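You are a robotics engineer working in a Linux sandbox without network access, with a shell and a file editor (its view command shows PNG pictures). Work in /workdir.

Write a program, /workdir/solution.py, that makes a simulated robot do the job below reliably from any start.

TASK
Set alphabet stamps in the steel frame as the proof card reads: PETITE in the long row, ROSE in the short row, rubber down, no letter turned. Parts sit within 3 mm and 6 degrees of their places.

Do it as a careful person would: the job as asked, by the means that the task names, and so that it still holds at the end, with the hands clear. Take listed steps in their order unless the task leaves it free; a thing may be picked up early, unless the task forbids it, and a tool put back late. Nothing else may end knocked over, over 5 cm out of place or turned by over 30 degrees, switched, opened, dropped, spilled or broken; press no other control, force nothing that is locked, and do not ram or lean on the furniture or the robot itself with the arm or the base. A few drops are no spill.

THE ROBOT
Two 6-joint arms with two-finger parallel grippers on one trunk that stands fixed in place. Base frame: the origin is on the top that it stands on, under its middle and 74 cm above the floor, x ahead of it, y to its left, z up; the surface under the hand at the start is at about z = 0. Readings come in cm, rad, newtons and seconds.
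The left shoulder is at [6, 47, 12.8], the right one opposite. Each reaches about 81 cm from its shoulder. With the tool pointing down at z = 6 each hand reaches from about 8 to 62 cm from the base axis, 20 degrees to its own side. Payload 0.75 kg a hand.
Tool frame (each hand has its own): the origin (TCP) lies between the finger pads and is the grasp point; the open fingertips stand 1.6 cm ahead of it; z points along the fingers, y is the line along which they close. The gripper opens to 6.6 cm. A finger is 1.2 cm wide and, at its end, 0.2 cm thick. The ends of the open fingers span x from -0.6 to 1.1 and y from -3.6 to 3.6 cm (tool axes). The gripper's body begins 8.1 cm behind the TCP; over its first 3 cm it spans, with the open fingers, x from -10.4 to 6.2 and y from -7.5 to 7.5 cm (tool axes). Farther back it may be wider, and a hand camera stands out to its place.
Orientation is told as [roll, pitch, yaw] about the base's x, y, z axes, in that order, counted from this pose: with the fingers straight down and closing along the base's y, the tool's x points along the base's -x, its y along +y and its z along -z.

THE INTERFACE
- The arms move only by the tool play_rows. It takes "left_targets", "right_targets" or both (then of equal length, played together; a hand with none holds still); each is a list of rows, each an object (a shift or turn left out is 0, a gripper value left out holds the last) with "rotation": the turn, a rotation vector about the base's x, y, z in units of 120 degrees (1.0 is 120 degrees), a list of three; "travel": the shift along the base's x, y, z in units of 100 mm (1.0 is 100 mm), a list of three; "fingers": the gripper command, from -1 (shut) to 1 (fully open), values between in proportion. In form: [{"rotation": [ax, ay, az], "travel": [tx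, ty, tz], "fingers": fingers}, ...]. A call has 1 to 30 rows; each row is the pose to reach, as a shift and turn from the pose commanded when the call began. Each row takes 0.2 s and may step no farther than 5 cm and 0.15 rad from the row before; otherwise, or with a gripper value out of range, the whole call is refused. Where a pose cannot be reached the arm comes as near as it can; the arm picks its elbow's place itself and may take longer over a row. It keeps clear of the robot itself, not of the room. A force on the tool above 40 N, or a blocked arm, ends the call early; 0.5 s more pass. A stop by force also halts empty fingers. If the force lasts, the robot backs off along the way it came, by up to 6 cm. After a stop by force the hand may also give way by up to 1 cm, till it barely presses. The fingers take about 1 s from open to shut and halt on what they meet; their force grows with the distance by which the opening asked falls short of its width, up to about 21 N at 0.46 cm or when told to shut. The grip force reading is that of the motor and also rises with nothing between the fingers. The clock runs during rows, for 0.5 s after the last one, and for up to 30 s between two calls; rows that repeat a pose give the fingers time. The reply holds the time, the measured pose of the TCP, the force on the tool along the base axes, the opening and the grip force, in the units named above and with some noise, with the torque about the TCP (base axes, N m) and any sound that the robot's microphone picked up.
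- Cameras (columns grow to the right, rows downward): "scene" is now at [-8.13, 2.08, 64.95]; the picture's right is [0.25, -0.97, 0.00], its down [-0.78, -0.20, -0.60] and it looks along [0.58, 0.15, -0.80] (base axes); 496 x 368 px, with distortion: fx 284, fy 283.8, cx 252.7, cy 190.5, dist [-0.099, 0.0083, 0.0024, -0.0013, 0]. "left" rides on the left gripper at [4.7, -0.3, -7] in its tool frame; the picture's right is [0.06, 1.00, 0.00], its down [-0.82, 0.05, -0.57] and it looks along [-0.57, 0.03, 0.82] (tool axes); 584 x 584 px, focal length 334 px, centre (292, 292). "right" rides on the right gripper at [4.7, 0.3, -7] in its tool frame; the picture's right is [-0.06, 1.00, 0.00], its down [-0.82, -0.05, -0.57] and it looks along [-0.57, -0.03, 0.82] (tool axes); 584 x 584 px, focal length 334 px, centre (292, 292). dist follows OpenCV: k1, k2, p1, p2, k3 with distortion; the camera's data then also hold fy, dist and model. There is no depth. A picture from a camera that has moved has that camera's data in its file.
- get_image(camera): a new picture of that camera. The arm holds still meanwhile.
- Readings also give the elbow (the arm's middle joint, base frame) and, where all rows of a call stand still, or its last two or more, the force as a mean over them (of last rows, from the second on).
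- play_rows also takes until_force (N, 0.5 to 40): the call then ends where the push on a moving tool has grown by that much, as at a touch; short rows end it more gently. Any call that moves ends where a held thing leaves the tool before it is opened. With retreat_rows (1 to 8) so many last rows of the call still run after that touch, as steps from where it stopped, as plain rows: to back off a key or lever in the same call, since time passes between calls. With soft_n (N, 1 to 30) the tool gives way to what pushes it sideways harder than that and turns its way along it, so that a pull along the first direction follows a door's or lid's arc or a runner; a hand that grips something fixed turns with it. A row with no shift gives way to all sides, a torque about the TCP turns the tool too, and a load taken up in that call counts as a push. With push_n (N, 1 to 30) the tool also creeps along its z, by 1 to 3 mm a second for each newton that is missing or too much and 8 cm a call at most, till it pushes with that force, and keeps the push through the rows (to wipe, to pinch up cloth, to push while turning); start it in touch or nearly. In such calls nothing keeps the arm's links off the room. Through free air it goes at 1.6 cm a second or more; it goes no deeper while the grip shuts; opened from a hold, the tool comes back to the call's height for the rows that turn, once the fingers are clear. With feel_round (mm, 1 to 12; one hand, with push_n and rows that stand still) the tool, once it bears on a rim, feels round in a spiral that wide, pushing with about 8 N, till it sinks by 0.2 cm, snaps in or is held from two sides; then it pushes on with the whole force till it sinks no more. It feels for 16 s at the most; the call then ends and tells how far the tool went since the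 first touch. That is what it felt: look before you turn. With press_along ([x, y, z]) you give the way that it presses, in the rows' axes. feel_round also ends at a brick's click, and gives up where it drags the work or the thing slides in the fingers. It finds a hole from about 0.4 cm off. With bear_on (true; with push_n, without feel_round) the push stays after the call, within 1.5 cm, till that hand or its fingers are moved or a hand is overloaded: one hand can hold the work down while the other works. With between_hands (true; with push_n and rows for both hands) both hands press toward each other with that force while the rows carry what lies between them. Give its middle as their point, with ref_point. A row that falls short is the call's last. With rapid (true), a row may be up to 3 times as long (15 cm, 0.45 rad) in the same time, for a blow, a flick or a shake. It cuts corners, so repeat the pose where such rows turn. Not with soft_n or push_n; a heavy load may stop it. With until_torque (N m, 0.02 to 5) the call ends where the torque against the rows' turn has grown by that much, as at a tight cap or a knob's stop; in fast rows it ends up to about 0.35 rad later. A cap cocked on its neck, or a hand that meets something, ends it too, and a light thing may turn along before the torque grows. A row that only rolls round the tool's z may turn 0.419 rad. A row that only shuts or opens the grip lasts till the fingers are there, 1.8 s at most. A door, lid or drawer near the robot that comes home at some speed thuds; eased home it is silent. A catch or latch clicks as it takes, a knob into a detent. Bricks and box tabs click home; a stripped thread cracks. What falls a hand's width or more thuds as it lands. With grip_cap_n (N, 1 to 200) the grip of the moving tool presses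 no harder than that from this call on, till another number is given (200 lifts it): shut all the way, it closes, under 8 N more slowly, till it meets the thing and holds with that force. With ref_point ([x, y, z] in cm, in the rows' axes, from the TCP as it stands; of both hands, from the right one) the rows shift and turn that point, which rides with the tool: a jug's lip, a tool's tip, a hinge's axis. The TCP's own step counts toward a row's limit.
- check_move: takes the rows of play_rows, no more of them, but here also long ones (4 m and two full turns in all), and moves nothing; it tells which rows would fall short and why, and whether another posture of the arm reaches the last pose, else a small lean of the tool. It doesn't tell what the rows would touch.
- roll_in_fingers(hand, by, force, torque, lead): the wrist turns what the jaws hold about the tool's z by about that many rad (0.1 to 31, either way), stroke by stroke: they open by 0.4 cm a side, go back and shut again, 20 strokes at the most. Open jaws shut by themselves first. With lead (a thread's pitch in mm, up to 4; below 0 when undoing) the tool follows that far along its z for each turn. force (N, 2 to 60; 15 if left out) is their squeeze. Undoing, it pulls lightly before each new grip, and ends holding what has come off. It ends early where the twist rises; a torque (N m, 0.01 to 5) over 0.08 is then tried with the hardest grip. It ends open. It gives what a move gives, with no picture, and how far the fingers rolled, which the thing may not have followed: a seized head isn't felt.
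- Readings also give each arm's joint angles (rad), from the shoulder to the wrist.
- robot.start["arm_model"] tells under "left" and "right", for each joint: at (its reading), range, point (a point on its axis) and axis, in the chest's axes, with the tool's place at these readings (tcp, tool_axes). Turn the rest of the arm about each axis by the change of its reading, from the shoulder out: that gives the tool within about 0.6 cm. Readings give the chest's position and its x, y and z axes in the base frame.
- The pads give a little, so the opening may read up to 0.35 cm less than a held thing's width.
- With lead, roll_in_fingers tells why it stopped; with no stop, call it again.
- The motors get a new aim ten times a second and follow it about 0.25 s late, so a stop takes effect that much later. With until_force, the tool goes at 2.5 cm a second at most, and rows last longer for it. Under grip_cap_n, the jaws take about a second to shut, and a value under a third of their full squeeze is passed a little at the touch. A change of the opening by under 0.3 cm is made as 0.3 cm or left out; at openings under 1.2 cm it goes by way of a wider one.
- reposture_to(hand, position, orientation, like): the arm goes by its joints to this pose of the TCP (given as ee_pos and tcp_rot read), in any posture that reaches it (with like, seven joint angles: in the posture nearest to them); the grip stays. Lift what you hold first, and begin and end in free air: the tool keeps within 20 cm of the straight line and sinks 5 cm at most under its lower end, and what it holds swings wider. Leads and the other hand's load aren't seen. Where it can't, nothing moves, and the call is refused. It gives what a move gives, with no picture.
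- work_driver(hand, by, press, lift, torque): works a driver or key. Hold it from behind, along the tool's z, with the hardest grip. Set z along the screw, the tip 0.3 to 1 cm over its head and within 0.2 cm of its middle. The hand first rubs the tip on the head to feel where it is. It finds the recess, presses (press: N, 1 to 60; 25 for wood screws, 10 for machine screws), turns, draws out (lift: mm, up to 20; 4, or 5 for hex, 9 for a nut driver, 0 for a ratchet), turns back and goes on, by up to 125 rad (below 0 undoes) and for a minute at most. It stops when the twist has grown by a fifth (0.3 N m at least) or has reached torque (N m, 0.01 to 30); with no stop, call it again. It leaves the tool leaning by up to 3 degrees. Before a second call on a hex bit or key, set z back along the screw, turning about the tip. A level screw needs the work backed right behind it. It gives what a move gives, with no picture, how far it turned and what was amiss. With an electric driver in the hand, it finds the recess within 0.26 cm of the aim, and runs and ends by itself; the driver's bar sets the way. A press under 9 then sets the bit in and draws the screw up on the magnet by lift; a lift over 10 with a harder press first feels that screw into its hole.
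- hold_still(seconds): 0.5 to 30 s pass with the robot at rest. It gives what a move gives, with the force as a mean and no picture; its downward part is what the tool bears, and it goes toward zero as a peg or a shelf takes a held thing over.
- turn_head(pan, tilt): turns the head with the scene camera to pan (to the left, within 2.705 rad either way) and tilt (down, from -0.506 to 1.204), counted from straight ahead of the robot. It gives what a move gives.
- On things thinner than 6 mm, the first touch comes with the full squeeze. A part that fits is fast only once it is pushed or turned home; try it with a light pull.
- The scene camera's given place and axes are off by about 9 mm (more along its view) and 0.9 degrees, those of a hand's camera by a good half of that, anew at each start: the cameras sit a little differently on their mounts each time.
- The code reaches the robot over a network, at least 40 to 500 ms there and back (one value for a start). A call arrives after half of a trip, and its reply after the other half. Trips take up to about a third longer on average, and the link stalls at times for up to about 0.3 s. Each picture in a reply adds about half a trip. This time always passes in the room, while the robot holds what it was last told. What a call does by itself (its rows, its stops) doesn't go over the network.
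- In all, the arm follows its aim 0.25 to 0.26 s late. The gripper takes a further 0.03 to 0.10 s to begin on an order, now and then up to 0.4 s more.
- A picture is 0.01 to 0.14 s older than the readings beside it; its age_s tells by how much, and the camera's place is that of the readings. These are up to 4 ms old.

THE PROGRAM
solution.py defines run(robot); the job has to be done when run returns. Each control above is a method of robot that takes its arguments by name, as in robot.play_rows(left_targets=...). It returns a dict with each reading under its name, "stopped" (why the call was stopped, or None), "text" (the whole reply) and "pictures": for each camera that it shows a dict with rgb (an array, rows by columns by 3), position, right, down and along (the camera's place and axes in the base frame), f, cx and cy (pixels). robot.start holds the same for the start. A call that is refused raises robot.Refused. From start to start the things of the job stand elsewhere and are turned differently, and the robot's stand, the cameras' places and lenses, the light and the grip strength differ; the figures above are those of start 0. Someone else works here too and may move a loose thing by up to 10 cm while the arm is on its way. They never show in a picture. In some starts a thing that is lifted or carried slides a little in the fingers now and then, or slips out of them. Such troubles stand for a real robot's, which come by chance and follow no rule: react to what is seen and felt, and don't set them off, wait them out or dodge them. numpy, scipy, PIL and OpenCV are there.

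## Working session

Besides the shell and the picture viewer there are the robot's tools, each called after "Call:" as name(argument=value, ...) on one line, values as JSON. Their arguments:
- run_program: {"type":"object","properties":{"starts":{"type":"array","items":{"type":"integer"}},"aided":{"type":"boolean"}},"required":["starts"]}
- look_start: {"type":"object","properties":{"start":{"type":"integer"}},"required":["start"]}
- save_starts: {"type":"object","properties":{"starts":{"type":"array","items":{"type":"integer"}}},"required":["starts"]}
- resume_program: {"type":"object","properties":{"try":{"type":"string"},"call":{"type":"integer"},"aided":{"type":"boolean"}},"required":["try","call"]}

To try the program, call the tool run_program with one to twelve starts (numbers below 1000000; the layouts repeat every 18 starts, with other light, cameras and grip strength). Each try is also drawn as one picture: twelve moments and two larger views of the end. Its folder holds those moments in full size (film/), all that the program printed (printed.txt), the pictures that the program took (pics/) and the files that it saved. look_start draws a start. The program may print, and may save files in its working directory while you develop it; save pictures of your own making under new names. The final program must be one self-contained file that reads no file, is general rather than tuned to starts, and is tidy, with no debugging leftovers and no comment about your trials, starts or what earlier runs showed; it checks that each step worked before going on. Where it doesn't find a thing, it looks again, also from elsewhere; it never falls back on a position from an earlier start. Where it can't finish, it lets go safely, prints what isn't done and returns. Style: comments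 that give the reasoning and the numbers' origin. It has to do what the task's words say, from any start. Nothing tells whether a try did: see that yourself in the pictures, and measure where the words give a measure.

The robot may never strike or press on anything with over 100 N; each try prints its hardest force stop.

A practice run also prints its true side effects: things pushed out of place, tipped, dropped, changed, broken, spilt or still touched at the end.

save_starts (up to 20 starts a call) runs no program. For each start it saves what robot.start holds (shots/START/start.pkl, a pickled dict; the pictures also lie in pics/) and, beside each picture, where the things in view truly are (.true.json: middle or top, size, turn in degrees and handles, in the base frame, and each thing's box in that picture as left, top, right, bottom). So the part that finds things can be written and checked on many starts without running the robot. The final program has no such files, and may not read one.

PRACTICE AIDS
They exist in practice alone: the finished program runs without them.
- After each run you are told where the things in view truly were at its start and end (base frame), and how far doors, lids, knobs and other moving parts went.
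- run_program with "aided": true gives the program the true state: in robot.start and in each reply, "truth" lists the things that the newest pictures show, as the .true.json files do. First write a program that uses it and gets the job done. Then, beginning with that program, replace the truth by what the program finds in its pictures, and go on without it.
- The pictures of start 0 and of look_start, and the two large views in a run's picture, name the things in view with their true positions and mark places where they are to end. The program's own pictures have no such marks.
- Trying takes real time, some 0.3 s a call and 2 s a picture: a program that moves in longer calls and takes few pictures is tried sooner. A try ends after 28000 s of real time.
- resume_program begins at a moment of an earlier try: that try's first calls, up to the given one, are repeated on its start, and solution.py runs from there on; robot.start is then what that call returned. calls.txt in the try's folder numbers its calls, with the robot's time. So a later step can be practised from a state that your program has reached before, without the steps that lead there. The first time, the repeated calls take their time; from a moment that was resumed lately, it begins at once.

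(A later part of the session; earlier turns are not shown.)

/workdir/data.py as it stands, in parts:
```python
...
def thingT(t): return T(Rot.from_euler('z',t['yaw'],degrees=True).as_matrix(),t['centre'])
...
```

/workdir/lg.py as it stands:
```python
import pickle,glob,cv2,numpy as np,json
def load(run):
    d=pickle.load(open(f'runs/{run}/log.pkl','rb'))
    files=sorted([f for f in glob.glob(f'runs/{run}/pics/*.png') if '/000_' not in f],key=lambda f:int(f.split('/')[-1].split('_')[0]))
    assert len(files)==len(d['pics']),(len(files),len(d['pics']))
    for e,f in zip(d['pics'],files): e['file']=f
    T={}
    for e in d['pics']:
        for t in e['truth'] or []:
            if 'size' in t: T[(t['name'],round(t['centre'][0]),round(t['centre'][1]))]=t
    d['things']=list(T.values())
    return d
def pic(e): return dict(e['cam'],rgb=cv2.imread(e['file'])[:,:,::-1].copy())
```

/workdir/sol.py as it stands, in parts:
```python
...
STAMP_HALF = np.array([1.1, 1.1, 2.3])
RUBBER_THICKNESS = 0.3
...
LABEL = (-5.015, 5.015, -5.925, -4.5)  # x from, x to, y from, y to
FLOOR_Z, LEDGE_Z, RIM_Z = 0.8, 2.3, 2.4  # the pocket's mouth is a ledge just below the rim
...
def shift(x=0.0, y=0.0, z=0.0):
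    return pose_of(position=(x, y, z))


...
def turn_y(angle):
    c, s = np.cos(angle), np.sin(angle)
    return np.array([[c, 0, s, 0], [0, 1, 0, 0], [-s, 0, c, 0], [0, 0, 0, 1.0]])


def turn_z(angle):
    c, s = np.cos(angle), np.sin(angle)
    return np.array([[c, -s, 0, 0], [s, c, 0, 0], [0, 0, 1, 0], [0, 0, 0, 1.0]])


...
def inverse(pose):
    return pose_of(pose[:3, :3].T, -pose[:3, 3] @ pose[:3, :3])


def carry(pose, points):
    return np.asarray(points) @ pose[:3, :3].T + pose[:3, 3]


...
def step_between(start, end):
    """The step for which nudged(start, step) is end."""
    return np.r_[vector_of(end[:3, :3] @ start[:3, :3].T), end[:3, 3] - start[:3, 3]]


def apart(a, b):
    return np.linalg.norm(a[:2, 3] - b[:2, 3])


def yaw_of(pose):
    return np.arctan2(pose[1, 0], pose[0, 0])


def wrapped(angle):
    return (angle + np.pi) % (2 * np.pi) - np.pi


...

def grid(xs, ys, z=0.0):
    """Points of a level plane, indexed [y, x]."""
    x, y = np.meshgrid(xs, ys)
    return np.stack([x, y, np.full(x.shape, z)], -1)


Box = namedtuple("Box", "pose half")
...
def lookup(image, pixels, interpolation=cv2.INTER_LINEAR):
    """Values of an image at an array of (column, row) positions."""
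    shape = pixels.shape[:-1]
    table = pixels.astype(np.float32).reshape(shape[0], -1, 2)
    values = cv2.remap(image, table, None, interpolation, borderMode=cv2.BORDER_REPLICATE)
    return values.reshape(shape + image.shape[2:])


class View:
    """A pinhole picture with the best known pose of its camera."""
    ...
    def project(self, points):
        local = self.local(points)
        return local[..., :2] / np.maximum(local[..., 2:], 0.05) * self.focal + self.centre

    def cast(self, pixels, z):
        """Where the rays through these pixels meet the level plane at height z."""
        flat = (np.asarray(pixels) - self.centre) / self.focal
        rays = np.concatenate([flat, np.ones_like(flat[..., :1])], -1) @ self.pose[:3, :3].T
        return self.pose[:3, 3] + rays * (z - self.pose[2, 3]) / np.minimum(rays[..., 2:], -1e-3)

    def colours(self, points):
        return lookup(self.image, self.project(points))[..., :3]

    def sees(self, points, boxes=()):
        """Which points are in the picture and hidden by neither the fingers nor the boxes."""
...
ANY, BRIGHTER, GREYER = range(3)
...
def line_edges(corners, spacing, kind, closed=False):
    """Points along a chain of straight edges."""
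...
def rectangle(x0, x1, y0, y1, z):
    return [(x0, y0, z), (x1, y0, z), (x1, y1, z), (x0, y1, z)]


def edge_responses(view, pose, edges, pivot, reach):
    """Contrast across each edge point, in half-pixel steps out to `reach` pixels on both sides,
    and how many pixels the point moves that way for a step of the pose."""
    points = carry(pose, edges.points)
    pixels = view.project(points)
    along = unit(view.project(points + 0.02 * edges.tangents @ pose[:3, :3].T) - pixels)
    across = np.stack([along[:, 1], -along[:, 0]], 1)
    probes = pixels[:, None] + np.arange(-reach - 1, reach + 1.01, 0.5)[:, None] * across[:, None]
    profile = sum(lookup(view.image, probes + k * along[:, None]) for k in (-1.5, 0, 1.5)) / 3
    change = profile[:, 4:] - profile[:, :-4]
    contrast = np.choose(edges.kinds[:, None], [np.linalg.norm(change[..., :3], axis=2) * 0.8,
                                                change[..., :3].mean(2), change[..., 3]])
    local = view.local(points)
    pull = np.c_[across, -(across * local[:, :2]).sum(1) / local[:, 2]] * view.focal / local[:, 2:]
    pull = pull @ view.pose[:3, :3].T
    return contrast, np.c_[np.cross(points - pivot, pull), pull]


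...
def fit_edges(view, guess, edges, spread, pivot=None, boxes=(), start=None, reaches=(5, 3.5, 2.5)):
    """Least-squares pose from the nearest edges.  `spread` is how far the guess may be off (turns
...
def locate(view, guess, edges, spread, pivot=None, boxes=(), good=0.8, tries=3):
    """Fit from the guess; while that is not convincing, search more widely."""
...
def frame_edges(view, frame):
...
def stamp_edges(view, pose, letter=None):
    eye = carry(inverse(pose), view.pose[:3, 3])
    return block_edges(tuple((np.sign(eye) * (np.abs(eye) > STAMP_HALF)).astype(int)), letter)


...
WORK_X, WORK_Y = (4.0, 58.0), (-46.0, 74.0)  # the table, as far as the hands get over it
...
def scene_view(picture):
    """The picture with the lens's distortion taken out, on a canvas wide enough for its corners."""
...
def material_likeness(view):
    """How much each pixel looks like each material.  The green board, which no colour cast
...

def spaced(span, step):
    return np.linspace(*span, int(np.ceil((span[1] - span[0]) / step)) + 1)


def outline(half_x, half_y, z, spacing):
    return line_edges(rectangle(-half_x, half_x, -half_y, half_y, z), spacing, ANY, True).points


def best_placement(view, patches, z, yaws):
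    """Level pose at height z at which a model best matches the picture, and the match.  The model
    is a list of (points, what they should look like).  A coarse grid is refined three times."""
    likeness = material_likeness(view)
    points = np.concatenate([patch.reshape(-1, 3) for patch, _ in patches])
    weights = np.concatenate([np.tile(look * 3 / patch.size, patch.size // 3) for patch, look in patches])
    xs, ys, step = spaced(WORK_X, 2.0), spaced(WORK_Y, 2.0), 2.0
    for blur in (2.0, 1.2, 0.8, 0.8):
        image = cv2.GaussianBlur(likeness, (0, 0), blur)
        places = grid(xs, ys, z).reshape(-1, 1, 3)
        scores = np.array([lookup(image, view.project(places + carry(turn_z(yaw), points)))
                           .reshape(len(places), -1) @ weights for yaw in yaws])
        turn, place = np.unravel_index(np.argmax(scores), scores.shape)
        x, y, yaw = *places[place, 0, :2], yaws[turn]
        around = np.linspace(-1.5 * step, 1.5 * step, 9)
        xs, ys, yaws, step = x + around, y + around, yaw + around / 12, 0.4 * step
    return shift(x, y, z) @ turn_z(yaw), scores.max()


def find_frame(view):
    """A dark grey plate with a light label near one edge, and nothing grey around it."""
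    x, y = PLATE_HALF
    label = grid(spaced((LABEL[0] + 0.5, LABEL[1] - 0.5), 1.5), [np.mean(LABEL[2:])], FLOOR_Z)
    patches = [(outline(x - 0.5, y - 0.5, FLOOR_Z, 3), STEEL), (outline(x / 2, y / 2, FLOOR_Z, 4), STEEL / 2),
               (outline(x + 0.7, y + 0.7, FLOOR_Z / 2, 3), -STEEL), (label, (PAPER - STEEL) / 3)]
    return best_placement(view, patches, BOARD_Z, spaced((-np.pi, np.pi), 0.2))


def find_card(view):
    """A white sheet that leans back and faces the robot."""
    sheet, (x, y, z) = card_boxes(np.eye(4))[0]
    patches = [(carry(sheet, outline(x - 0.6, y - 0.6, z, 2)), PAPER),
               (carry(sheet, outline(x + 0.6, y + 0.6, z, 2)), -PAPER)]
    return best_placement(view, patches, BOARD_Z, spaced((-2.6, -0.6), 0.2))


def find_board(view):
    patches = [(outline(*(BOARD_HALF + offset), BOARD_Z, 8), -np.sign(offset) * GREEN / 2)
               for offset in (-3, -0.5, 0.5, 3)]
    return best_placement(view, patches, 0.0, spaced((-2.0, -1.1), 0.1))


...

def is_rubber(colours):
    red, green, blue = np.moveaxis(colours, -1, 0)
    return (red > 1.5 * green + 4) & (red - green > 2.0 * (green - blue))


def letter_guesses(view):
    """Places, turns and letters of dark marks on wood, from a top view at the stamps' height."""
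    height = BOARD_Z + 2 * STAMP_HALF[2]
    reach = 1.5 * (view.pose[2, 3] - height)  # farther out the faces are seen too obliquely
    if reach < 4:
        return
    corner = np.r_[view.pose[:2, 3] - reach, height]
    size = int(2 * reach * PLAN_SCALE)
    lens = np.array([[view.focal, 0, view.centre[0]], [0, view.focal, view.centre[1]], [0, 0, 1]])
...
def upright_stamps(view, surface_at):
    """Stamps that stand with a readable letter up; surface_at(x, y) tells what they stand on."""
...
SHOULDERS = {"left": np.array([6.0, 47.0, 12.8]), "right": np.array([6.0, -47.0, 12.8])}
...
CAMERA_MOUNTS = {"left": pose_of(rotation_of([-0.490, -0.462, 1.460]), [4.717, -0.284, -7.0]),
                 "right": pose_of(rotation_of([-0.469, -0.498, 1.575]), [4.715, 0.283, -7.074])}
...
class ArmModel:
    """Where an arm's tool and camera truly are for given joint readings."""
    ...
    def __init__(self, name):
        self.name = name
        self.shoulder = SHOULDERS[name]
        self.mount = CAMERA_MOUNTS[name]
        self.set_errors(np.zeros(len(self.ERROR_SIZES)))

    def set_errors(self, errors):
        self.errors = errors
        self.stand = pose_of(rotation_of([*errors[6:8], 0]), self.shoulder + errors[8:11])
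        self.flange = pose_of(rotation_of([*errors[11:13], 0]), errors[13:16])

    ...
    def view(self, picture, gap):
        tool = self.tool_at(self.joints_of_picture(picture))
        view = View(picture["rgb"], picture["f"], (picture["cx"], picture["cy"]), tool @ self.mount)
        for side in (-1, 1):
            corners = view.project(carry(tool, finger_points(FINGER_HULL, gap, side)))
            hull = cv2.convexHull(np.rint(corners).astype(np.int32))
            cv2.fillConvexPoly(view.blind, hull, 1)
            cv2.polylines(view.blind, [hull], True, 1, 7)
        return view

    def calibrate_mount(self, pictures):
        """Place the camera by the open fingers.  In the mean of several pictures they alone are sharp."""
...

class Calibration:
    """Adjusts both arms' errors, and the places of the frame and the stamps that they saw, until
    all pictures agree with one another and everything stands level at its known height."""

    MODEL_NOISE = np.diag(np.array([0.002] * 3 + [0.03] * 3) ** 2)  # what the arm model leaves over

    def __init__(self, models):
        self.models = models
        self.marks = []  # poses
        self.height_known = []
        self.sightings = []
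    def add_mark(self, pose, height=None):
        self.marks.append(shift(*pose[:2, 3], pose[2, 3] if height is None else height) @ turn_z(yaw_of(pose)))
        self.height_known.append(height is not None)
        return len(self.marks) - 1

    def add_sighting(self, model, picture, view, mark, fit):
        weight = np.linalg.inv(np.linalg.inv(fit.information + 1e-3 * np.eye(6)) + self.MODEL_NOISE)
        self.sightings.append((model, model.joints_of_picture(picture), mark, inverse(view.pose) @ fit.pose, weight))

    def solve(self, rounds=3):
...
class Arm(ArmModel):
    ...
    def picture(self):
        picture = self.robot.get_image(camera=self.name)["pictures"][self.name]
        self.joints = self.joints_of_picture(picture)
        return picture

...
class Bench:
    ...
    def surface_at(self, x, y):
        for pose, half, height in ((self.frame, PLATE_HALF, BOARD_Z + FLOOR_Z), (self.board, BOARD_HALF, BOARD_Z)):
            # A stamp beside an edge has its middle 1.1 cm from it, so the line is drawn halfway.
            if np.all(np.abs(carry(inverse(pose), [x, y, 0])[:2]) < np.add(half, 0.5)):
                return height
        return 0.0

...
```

View /workdir/v/a.png

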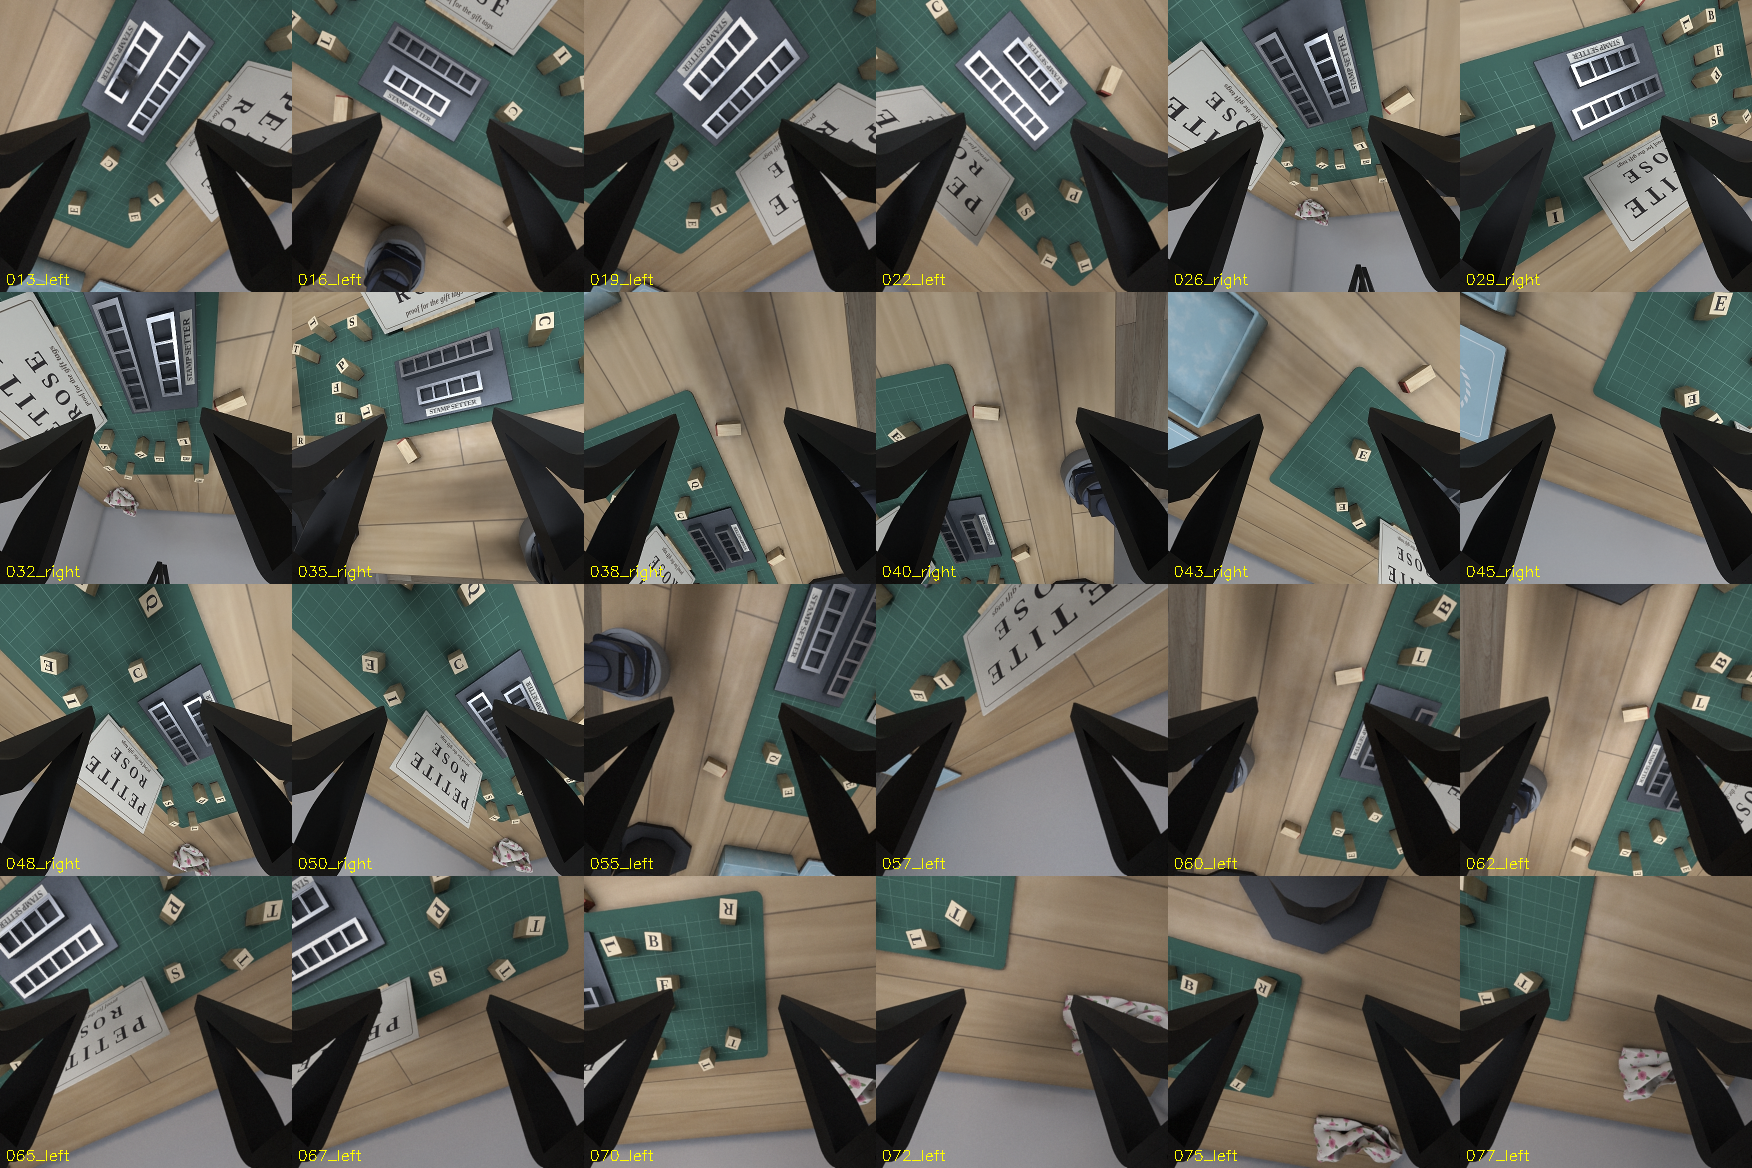

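```bash
cd /workdir && cat > t15.py <<'EOF'
# offline calibration of runs/010_*, saved for later tests
import lg,data,pickle,time
from sol import *
np.set_printoptions(precision=2,suppress=True,linewidth=200)
out={}
for st in (0,3,5,6,10,12):
    run=f'010_start{st}'; d=lg.load(run); sv=scene_view(lg.pic(d['pics'][0])); b=Bench(); b.frame,b.card,b.board=find_frame(sv)[0],find_card(sv)[0],find_board(sv)[0]
    ms={n:ArmModel(n) for n in SHOULDERS}; cal=Calibration(list(ms.values())); cal.add_mark(b.frame,.6)
    es=d['pics'][1:-1]
    for k in(0,4):
        m=ms[es[k]['h']]; ps=[lg.pic(e) for e in es[k:k+4]]; m.calibrate_mount(ps)
        for p in ps:
            v=m.view(p,6.6); g=cal.marks[0]; f=locate(v,g,frame_edges(v,g),[.05]*3+[1.]*3,(v.pose@inverse(m.mount))[:3,3],good=.7,tries=8); cal.add_sighting(m,p,v,0,f); cal.solve()
    c=cal.marks[0]@inverse(b.frame); b.frame=cal.marks[0]; b.board=shift(*(cal.marks[0][:3,3]-(inverse(c)@cal.marks[0])[:3,3]))@b.board
    marks=[]
    for e in es:
        m=ms[e['h']]; p=lg.pic(e); v=m.view(p,6.6)
        for s in upright_stamps(v,b.surface_at):
            near=[k for k in range(1,len(cal.marks)) if apart(cal.marks[k],s.fit.pose)<2]
            if not near:
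                x,y=s.fit.pose[:2,3]; hs={b.surface_at(x+a,y+c) for a in(-2.5,2.5) for c in(-2.5,2.5)}
                near=[cal.add_mark(s.fit.pose,hs.pop()+2.3 if len(hs)==1 else None)]; marks.append([s.letter,0])
            if abs(wrapped(yaw_of(cal.marks[near[0]])-yaw_of(s.fit.pose)))<.3: cal.add_sighting(m,p,v,near[0],s.fit); marks[near[0]-1][1]+=1
            else: print('  flip',s.letter,round(s.detail,1))
        cal.solve()
    E=[];W=[]
    for (l,n),P in zip(marks,cal.marks[1:]):
        t=min([t for t in d['things'] if 'letter' in t['name']],key=lambda t:apart(data.thingT(t),P)); e=step_between(data.thingT(t),P); E.append(e[3:]); W.append(t['centre'])
        if t['name'].split()[1].upper()!=l or abs(e[2])>.05: print('  BAD',l,t['name'],e)
    E=np.array(E); print(run,len(marks),'min n',min(n for _,n in marks),'mean',E.mean(0),'sd',E.std(0),'max',abs(E).max(0))
    for m in ms.values(): print('   ',np.degrees(m.errors[:8]),m.errors[8:11],m.errors[13:])
    out[run]=({n:(m.errors,m.mount) for n,m in ms.items()},b.frame,b.card,b.board,[(l,P) for (l,n),P in zip(marks,cal.marks[1:])],cal.marks[0])
pickle.dump(out,open('cal.pkl','wb'))
EOF
cat > t16.py <<'EOF'
import lg,data,pickle,time
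from sol import *
C=pickle.load(open('cal.pkl','rb')); tiles=[]
for run,(ms,F,card,B,S,F2) in C.items():
    d=lg.load(run); n=0
    for e in d['pics'][1:-1]:
        m=ArmModel(e['h']); m.set_errors(ms[e['h']][0]); m.mount=ms[e['h']][1]; p=lg.pic(e); v=m.view(p,6.6)
        for t in d['things']:
            if 'letter' in t['name'] and t['tilt']:
                c=np.array(t['centre'])
                if v.sees(c+np.array(rectangle(-2,2,-2,2,1))).all() and np.linalg.norm(c-v.pose[:3,3])<40 and n<8:
                    n+=1; tiles.append(cv2.resize(cv2.getRectSubPix(p['rgb'][:,:,::-1].copy(),(100,100),tuple(v.project(c).tolist())),None,fx=2,fy=2,interpolation=cv2.INTER_CUBIC))
    print(run,n)
while len(tiles)%8: tiles.append(tiles[0]*0)
cv2.imwrite('v/a.png',np.vstack([np.hstack(tiles[i:i+8]) for i in range(0,len(tiles),8)]))
EOF
export OMP_NUM_THREADS=1 OPENBLAS_NUM_THREADS=1; time python3 t15.py; python3 t16.py
```

```text
  flip I 8.5
  flip I 8.2
  flip I 13.3
  flip I 8.1
  flip O 14.1
  flip I 9.7
  flip I 5.4
  BAD I letter i stamp [ 0.    0.    3.14 -0.21  0.05 -0.04]
010_start0 14 min n 1 mean [-0.17  0.11 -0.  ] sd [0.07 0.03 0.01] max [0.26 0.17 0.04]
    [-1.44  0.11  0.04  4.24 -0.02 -3.38  0.24 -0.21] [-0.04 -0.31 -0.02] [ 0.02 -0.    0.02]
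    [ 0.26 -0.35 -0.12 -1.29  1.4  -2.71 -0.18  0.37] [ 0.04  0.31 -0.05] [ 0.01  0.   -0.05]
010_start3 13 min n 1 mean [ 0.45  0.02 -0.  ] sd [0.02 0.02 0.  ] max [0.48 0.05 0.  ]
    [-0.64 -0.05  0.53  2.14 -2.02  1.89  0.24 -0.13] [-0.02 -0.18  0.08] [ 0.03  0.01 -0.01]
    [ 0.91  0.    0.02 -2.78 -1.43 -0.6  -0.33 -0.13] [0.02 0.18 0.04] [ 0.02 -0.   -0.04]
010_start5 13 min n 1 mean [-0.26 -0.43  0.  ] sd [0.33 0.11 0.01] max [0.72 0.65 0.03]
    [-0.42  0.06 -0.01 -1.2  -1.15 -0.06  0.   -0.11] [-0.07 -0.    0.1 ] [ 0.   -0.02  0.06]
    [-1.44 -0.35 -0.1   1.46  3.72  0.58 -0.18  0.25] [ 0.07  0.   -0.16] [ 0.06  0.   -0.11]
010_start6 14 min n 2 mean [-0.2  -0.24 -0.01] sd [0.34 0.11 0.02] max [0.73 0.45 0.05]
    [-0.86  0.2   0.05  0.1  -0.95  5.56  0.01 -0.16] [-0.11  0.22  0.1 ] [ 0.01 -0.    0.06]
    [-1.33 -0.07 -0.12  1.76  4.12 -2.68  0.18 -0.06] [ 0.11 -0.22 -0.13] [-0.    0.01 -0.06]
  flip I 7.1
  flip I 12.4
010_start10 13 min n 1 mean [-0.02 -0.22 -0.  ] sd [0.03 0.03 0.  ] max [0.07 0.26 0.  ]
    [-0.08  0.42  0.03 -0.   -0.01 -2.28 -0.09 -0.31] [ 0.04 -0.09  0.04] [-0.01  0.    0.02]
    [ 1.31  0.29  0.23 -4.32 -0.1  -1.1  -0.18 -0.22] [-0.04  0.09  0.02] [ 0.02  0.01 -0.04]
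  flip I 8.3
010_start12 14 min n 3 mean [ 0.17 -0.21 -0.  ] sd [0.03 0.04 0.01] max [0.21 0.26 0.02]
    [ 1.5  -0.1  -0.05 -4.89 -0.65  1.43 -0.31 -0.01] [ 0.04  0.3  -0.04] [ 0.01 -0.02  0.02]
    [-0.49  0.14 -0.09  1.3   0.06  1.84  0.11 -0.09] [-0.04 -0.3  -0.11] [ 0.02 -0.   -0.08]
010_start0 1
010_start3 8
010_start5 4
010_start6 3
010_start10 5
010_start12 1
real	0m23.533s
user	0m24.039s
sys	0m0.324s
```

View /workdir/v/a.png

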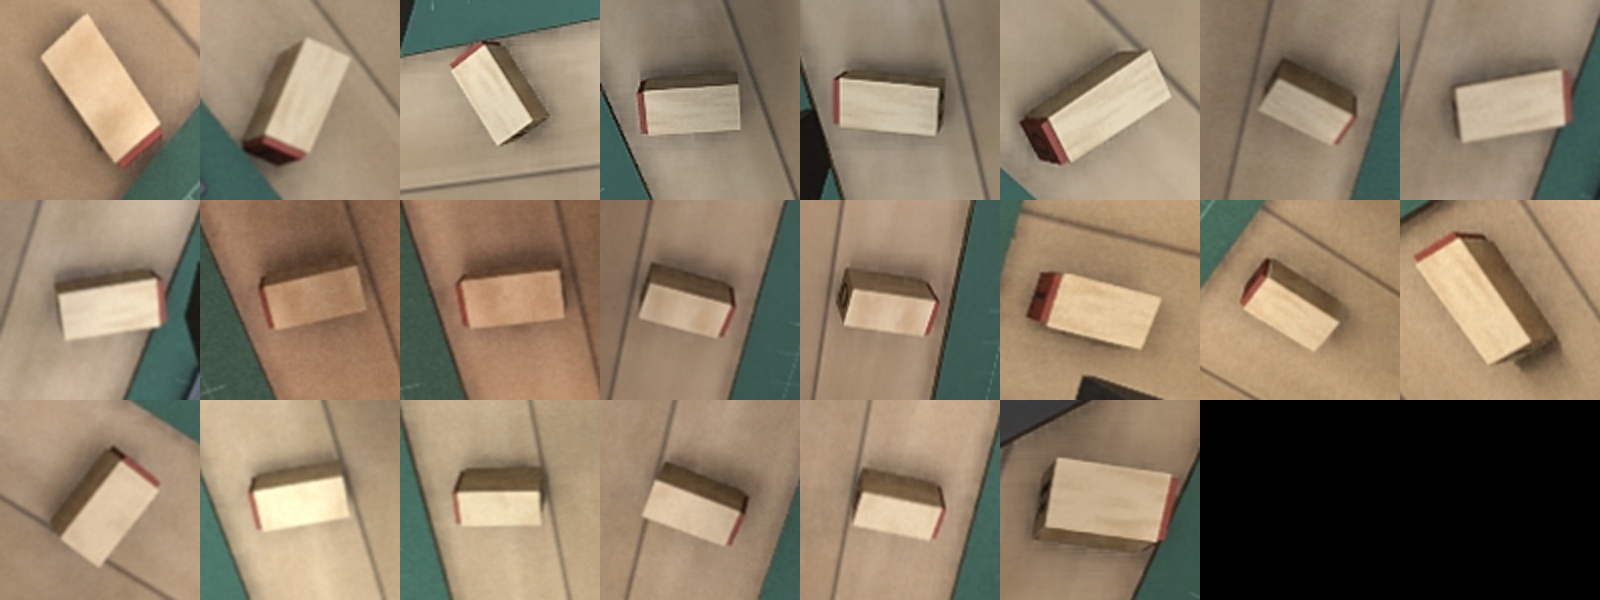

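```bash
cd /workdir && python3 - <<'EOF'
s=open('src/45_scene.py').read()
a=s.index('def spaced'); b=s.index('def find_frame')
s=s[:a]+'''def find_on_table(view, patches, z, yaws):
    places = grid(spaced(WORK_X, 2.0), spaced(WORK_Y, 2.0), z)
    return best_placement(view, material_likeness(view), patches, places, yaws)


'''+s[b:]
s=s.replace('return best_placement(view, patches,','return find_on_table(view, patches,')
open('src/45_scene.py','w').write(s)
s=open('src/30_poses.py').read()
s=s.replace('def grid(','''def spaced(span, step):
    return np.linspace(*span, int(np.ceil((span[1] - span[0]) / step)) + 1)


def grid(''')
open('src/30_poses.py','w').write(s)
s=open('src/40_edges.py').read()
s=s.replace('def edge_responses(','''def outline(half_x, half_y, z, spacing):
    return line_edges(rectangle(-half_x, half_x, -half_y, half_y, z), spacing, ANY, True).points


def best_placement(view, features, patches, places, yaws):
    """The level pose at which a model best matches an image of features, and the match.  The model
    is a list of (points, the features they should have).  The grid given is refined three times."""
    points = np.concatenate([patch.reshape(-1, 3) for patch, _ in patches])
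    weights = np.concatenate([np.tile(look * 3 / patch.size, patch.size // 3) for patch, look in patches])
    steps = np.array([places[0, 1, 0] - places[0, 0, 0]] * 2 + [yaws[1] - yaws[0]])
    for blur in (2.0, 1.2, 0.8, 0.8):
        image = cv2.GaussianBlur(features, (0, 0), blur)
        places = places.reshape(-1, 1, 3)
        scores = np.array([lookup(image, view.project(places + carry(turn_z(yaw), points)))
                           .reshape(len(places), -1) @ weights for yaw in yaws])
        turn, place = np.unravel_index(np.argmax(scores), scores.shape)
        (x, y, z), yaw = places[place, 0], yaws[turn]
        xs, ys, yaws = np.array([[x], [y], [yaw]]) + np.outer(steps, np.linspace(-1.5, 1.5, 9))
        places, steps = grid(xs, ys, z), 0.4 * steps
    return shift(x, y, z) @ turn_z(yaw), scores.max()


def edge_responses(''')
open('src/40_edges.py','w').write(s)
s=open('src/50_detect.py').read()
a=s.index('def is_rubber'); b=s.index('def letter_guesses')
s=s[:a]+'''def redness(colours):
    """About 0 for wood, steel and paper, below 0 for the board, and up to 1 for the rubber."""
    red, green, blue = np.moveaxis(np.log(colours + 10), -1, 0)  # the 10 calms the grain in the dark
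    return np.minimum(red + blue - 2 * green, red - green)


'''+s[b:]
s=s.rstrip()+'''


def toppled_guesses(view, surface_at, boxes):
    """Poses of stamps whose rubber shows, other than at the foot of the known boxes: as a red
    stripe at the end of a light side, or as a red square on top."""
    red = redness(view.image[..., :3]) * (view.blind == 0)
    _, _, stats, centres = cv2.connectedComponentsWithStats((red > 0.25).astype(np.uint8))
    centres = centres[1:][stats[1:, cv2.CC_STAT_AREA] > 15]
    if not len(centres):
        return
    spots = view.cast(centres, 0.0)
    new = view.sees(spots - [0, 0, 0.3], [Box(pose, half + 0.4) for pose, half in boxes])
    centres = centres[new & (np.linalg.norm(spots - view.pose[:3, 3], axis=1) < 42)]
    if not len(centres):
        return
    light = np.log(view.image[..., 1] + 10)
    features = cv2.merge([np.clip(2.5 * red, 0, 1), np.tanh(12 * (light - cv2.blur(light, (15, 15))))])
    rubber, lighter = np.eye(2)
    side, across = shift(x=STAMP_HALF[2]), np.linspace(-0.8, 0.8, 5)  # from the stripe's middle
    lying = [(grid([0], across), rubber), (carry(side, outline(1.95, 0.9, 0, 0.7)), lighter),
             (carry(side, outline(2.35, 1.3, 0, 0.7)), -lighter)]
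    inverted = [(grid(across, across), 2.5 * rubber), (outline(1.3, 1.3, 0, 0.7), -2 * rubber)]
    stances = ((lying, 2 * STAMP_HALF[0], side @ shift(z=-STAMP_HALF[0]) @ turn_y(np.pi / 2)),
               (inverted, 2 * STAMP_HALF[2], shift(z=-STAMP_HALF[2]) @ turn_y(np.pi)))
    for centre in centres:
        ground = surface_at(*view.cast(centre, 2.0)[:2])
        for patches, height, body in stances:
            places = grid(spaced((-1.2, 1.2), 0.3), spaced((-1.2, 1.2), 0.3)) + view.cast(centre, ground + height)
            pose, score = best_placement(view, features, patches, places, spaced((-np.pi, np.pi), 0.14))
            if score > 1.6:
                yield pose @ body, score


def rubber_shows(view, pose):
    """Whether the rubber is red where this pose of a stamp has it, on the face best in view."""
    eye = carry(inverse(pose), view.pose[:3, 3])
    axis = np.argmax([abs(eye[0]), abs(eye[1]), -eye[2]])
    points = np.zeros((7, 3))
    points[:, 2] = RUBBER_THICKNESS / 2 - STAMP_HALF[2]
    points[:, int(axis == 0)] = np.linspace(-0.8, 0.8, 7)
    points[:, axis] = np.sign(eye[axis]) * (STAMP_HALF[axis] - 0.05)
    return np.percentile(redness(view.colours(carry(pose, points))), 60) > 0.2


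'''
open('src/50_detect.py','w').write(s)
s=open('src/60_arm.py').read()
s=s.replace('''        self.mount = CAMERA_MOUNTS[name]
''','''        self.mount = CAMERA_MOUNTS[name]
        self.gains = np.ones(3, np.float32)
''')
s=s.replace('view = View(picture["rgb"], picture["f"]','view = View(picture["rgb"] * self.gains, picture["f"]')
s=s.replace('''

class Calibration:''','''
    def balance_white(self, view, frame):
        """Take out the camera's colour cast by the frame's label, most of which is bare paper."""
        label = grid(spaced(LABEL[:2], 0.2), spaced(LABEL[2:], 0.2), FLOOR_Z)
        white = np.percentile(view.colours(carry(frame, label)), 75, axis=(0, 1)) / self.gains
        self.gains = (white.mean() / white).astype(np.float32)


class Calibration:''')
open('src/60_arm.py','w').write(s)
EOF
cat > t17.py <<'EOF'
import lg,data,pickle,time
from sol import *
np.set_printoptions(precision=2,suppress=True,linewidth=200)
C=pickle.load(open('cal.pkl','rb')); tiles=[]
for run,(ms,F,card,B,S,F2) in C.items():
    d=lg.load(run); n=0; M={}; b=Bench(); b.frame,b.card,b.board=F,card,B
    for e in d['pics'][1:-1]:
        h=e['h']; p=lg.pic(e)
        if h not in M:
            m=M[h]=ArmModel(h); m.set_errors(ms[h][0]); m.mount=ms[h][1]; m.balance_white(m.view(p,6.6),F); v=m.view(p,6.6)
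            P=carry(F,outline(11.5,7.5,0,.5)); print(run,h,m.gains,'mat',np.median(v.colours(P)[v.sees(P)],0))
        m=M[h]; v=m.view(p,6.6); t0=time.time(); got=[]
        ly=[t for t in d['things'] if 'letter' in t['name'] and t['tilt']]
        for P,sc in toppled_guesses(v,b.surface_at,[Box(P,STAMP_HALF) for _,P in S]):
            f=fit_edges(v,P,stamp_edges(v,P),[.02,.02,.1,.4,.4,.3],reaches=(4,3,2)); t=min(ly,key=lambda t:apart(data.thingT(t),P)); got.append(t)
            print('   ',e['file'][-13:],'score %.2f share %.2f'%(sc,f.share),rubber_shows(v,f.pose),f.pose[:3,3]-t['centre'],f.pose[:3,2],'t %.2f'%(time.time()-t0))
        for t in ly:
            c=np.array(t['centre'])
            if t not in got and v.sees(c+np.array(rectangle(-2,2,-2,2,1))).all() and np.linalg.norm(c-v.pose[:3,3])<38: print('    MISS',e['file'])
EOF
export OMP_NUM_THREADS=1 OPENBLAS_NUM_THREADS=1; python3 build.py; time python3 t17.py
```

```text
010_start0 left [0.94 1.   1.07] mat [ 68.8  101.91  93.24]
010_start0 right [0.95 1.   1.05] mat [ 77.59 115.48 106.15]
    038_right.png score 2.00 share 0.95 True [-0.24  0.14 -0.  ] [-0.17 -0.99 -0.01] t 0.02
    043_right.png score 2.75 share 1.00 True [-0.22  0.08 -0.03] [-0.17 -0.99  0.03] t 0.02
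    045_right.png score 2.38 share 0.84 True [-0.24  0.07 -0.02] [-0.17 -0.99  0.03] t 0.02
010_start3 left [1. 1. 1.] mat [52.83 80.66 75.11]
    /016_left.png score 2.26 share 0.96 True [ 0.39 -0.   -0.06] [-0.9  -0.43  0.01] t 0.02
    /022_left.png score 2.40 share 0.89 True [ 0.76 -0.12  0.48] [-0.91 -0.42 -0.04] t 0.02
010_start3 right [1.01 0.99 0.99] mat [61.78 94.46 88.01]
    026_right.png score 2.19 share 0.93 True [ 0.39  0.01 -0.07] [-0.9  -0.43  0.01] t 0.02
    035_right.png score 2.42 share 0.93 True [ 0.4  -0.01 -0.07] [-0.9  -0.43 -0.  ] t 0.02
    038_right.png score 2.52 share 0.95 True [ 0.48 -0.01 -0.09] [-0.96  0.28  0.01] t 0.02
    040_right.png score 2.59 share 0.89 True [ 0.43 -0.04  0.  ] [-0.95  0.3  -0.01] t 0.02
    043_right.png score 2.53 share 0.89 True [ 0.72 -0.32  0.63] [-0.96  0.29 -0.05] t 0.03
    MISS runs/010_start3/pics/055_left.png
    /060_left.png score 2.59 share 0.90 True [ 0.45 -0.13  0.06] [-0.9  -0.43  0.  ] t 0.02
    /062_left.png score 2.48 share 0.87 True [ 0.53 -0.01 -0.08] [-0.89 -0.45 -0.06] t 0.02
010_start5 left [0.97 1.01 1.02] mat [46.53 69.82 64.55]
010_start5 right [0.89 1.02 1.11] mat [51.69 75.8  69.18]
    034_right.png score 2.16 share 0.79 True [-0.66 -0.21  0.02] [-0.99  0.12 -0.  ] t 0.02
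    036_right.png score 2.27 share 0.85 True [-0.57 -0.19  0.08] [-0.99  0.14 -0.06] t 0.02
    038_right.png score 1.74 share 0.95 True [-0.69 -0.22  0.05] [-0.99  0.09  0.05] t 0.02
    /050_left.png score 2.15 share 0.82 True [-0.65 -0.19 -0.05] [-0.99  0.11 -0.  ] t 0.02
    MISS runs/010_start5/pics/052_left.png
010_start6 left [0.95 0.99 1.07] mat [ 67.59 100.51  91.48]
010_start6 right [0.96 1.01 1.04] mat [ 74.42 109.49 101.6 ]
    /065_left.png score 2.73 share 0.82 True [ 0.44 -0.37  0.14] [ 0.03  1.   -0.  ] t 0.02
    /068_left.png score 2.43 share 0.87 True [ 0.43 -0.25 -0.02] [0.   1.   0.03] t 0.02
    /075_left.png score 2.37 share 0.95 True [ 0.43 -0.26 -0.05] [ 0.03  1.   -0.01] t 0.02
010_start10 left [0.97 1.   1.03] mat [58.11 87.51 80.78]
    /016_left.png score 2.38 share 0.96 True [-0.03 -0.28 -0.05] [-0.99  0.11  0.01] t 0.02
010_start10 right [0.99 0.99 1.03] mat [ 71.87 107.8   99.86]
    029_right.png score 1.83 share 0.86 True [ 0.3  -0.12  0.41] [-0.99  0.1  -0.04] t 0.02
    MISS runs/010_start10/pics/047_right.png
    054_right.png score 1.62 share 0.50 True [ 0.66 -1.33 -0.01] [-0.64 -0.77 -0.01] t 0.02
    MISS runs/010_start10/pics/058_left.png
    MISS runs/010_start10/pics/064_left.png
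010_start12 left [0.96 1.   1.05] mat [57.78 85.91 79.46]
010_start12 right [0.96 0.99 1.06] mat [63.56 94.93 87.57]
    /056_left.png score 2.32 share 0.99 True [ 0.22 -0.23 -0.05] [-0.97 -0.24 -0.01] t 0.02
    /061_left.png score 2.68 share 0.91 True [ 0.21 -0.21 -0.04] [-0.97 -0.24 -0.01] t 0.02
    /071_left.png score 2.22 share 0.82 True [ 0.22 -0.25 -0.1 ] [-0.98 -0.22  0.01] t 0.02
real	0m6.044s
user	0m5.903s
sys	0m0.183s
```

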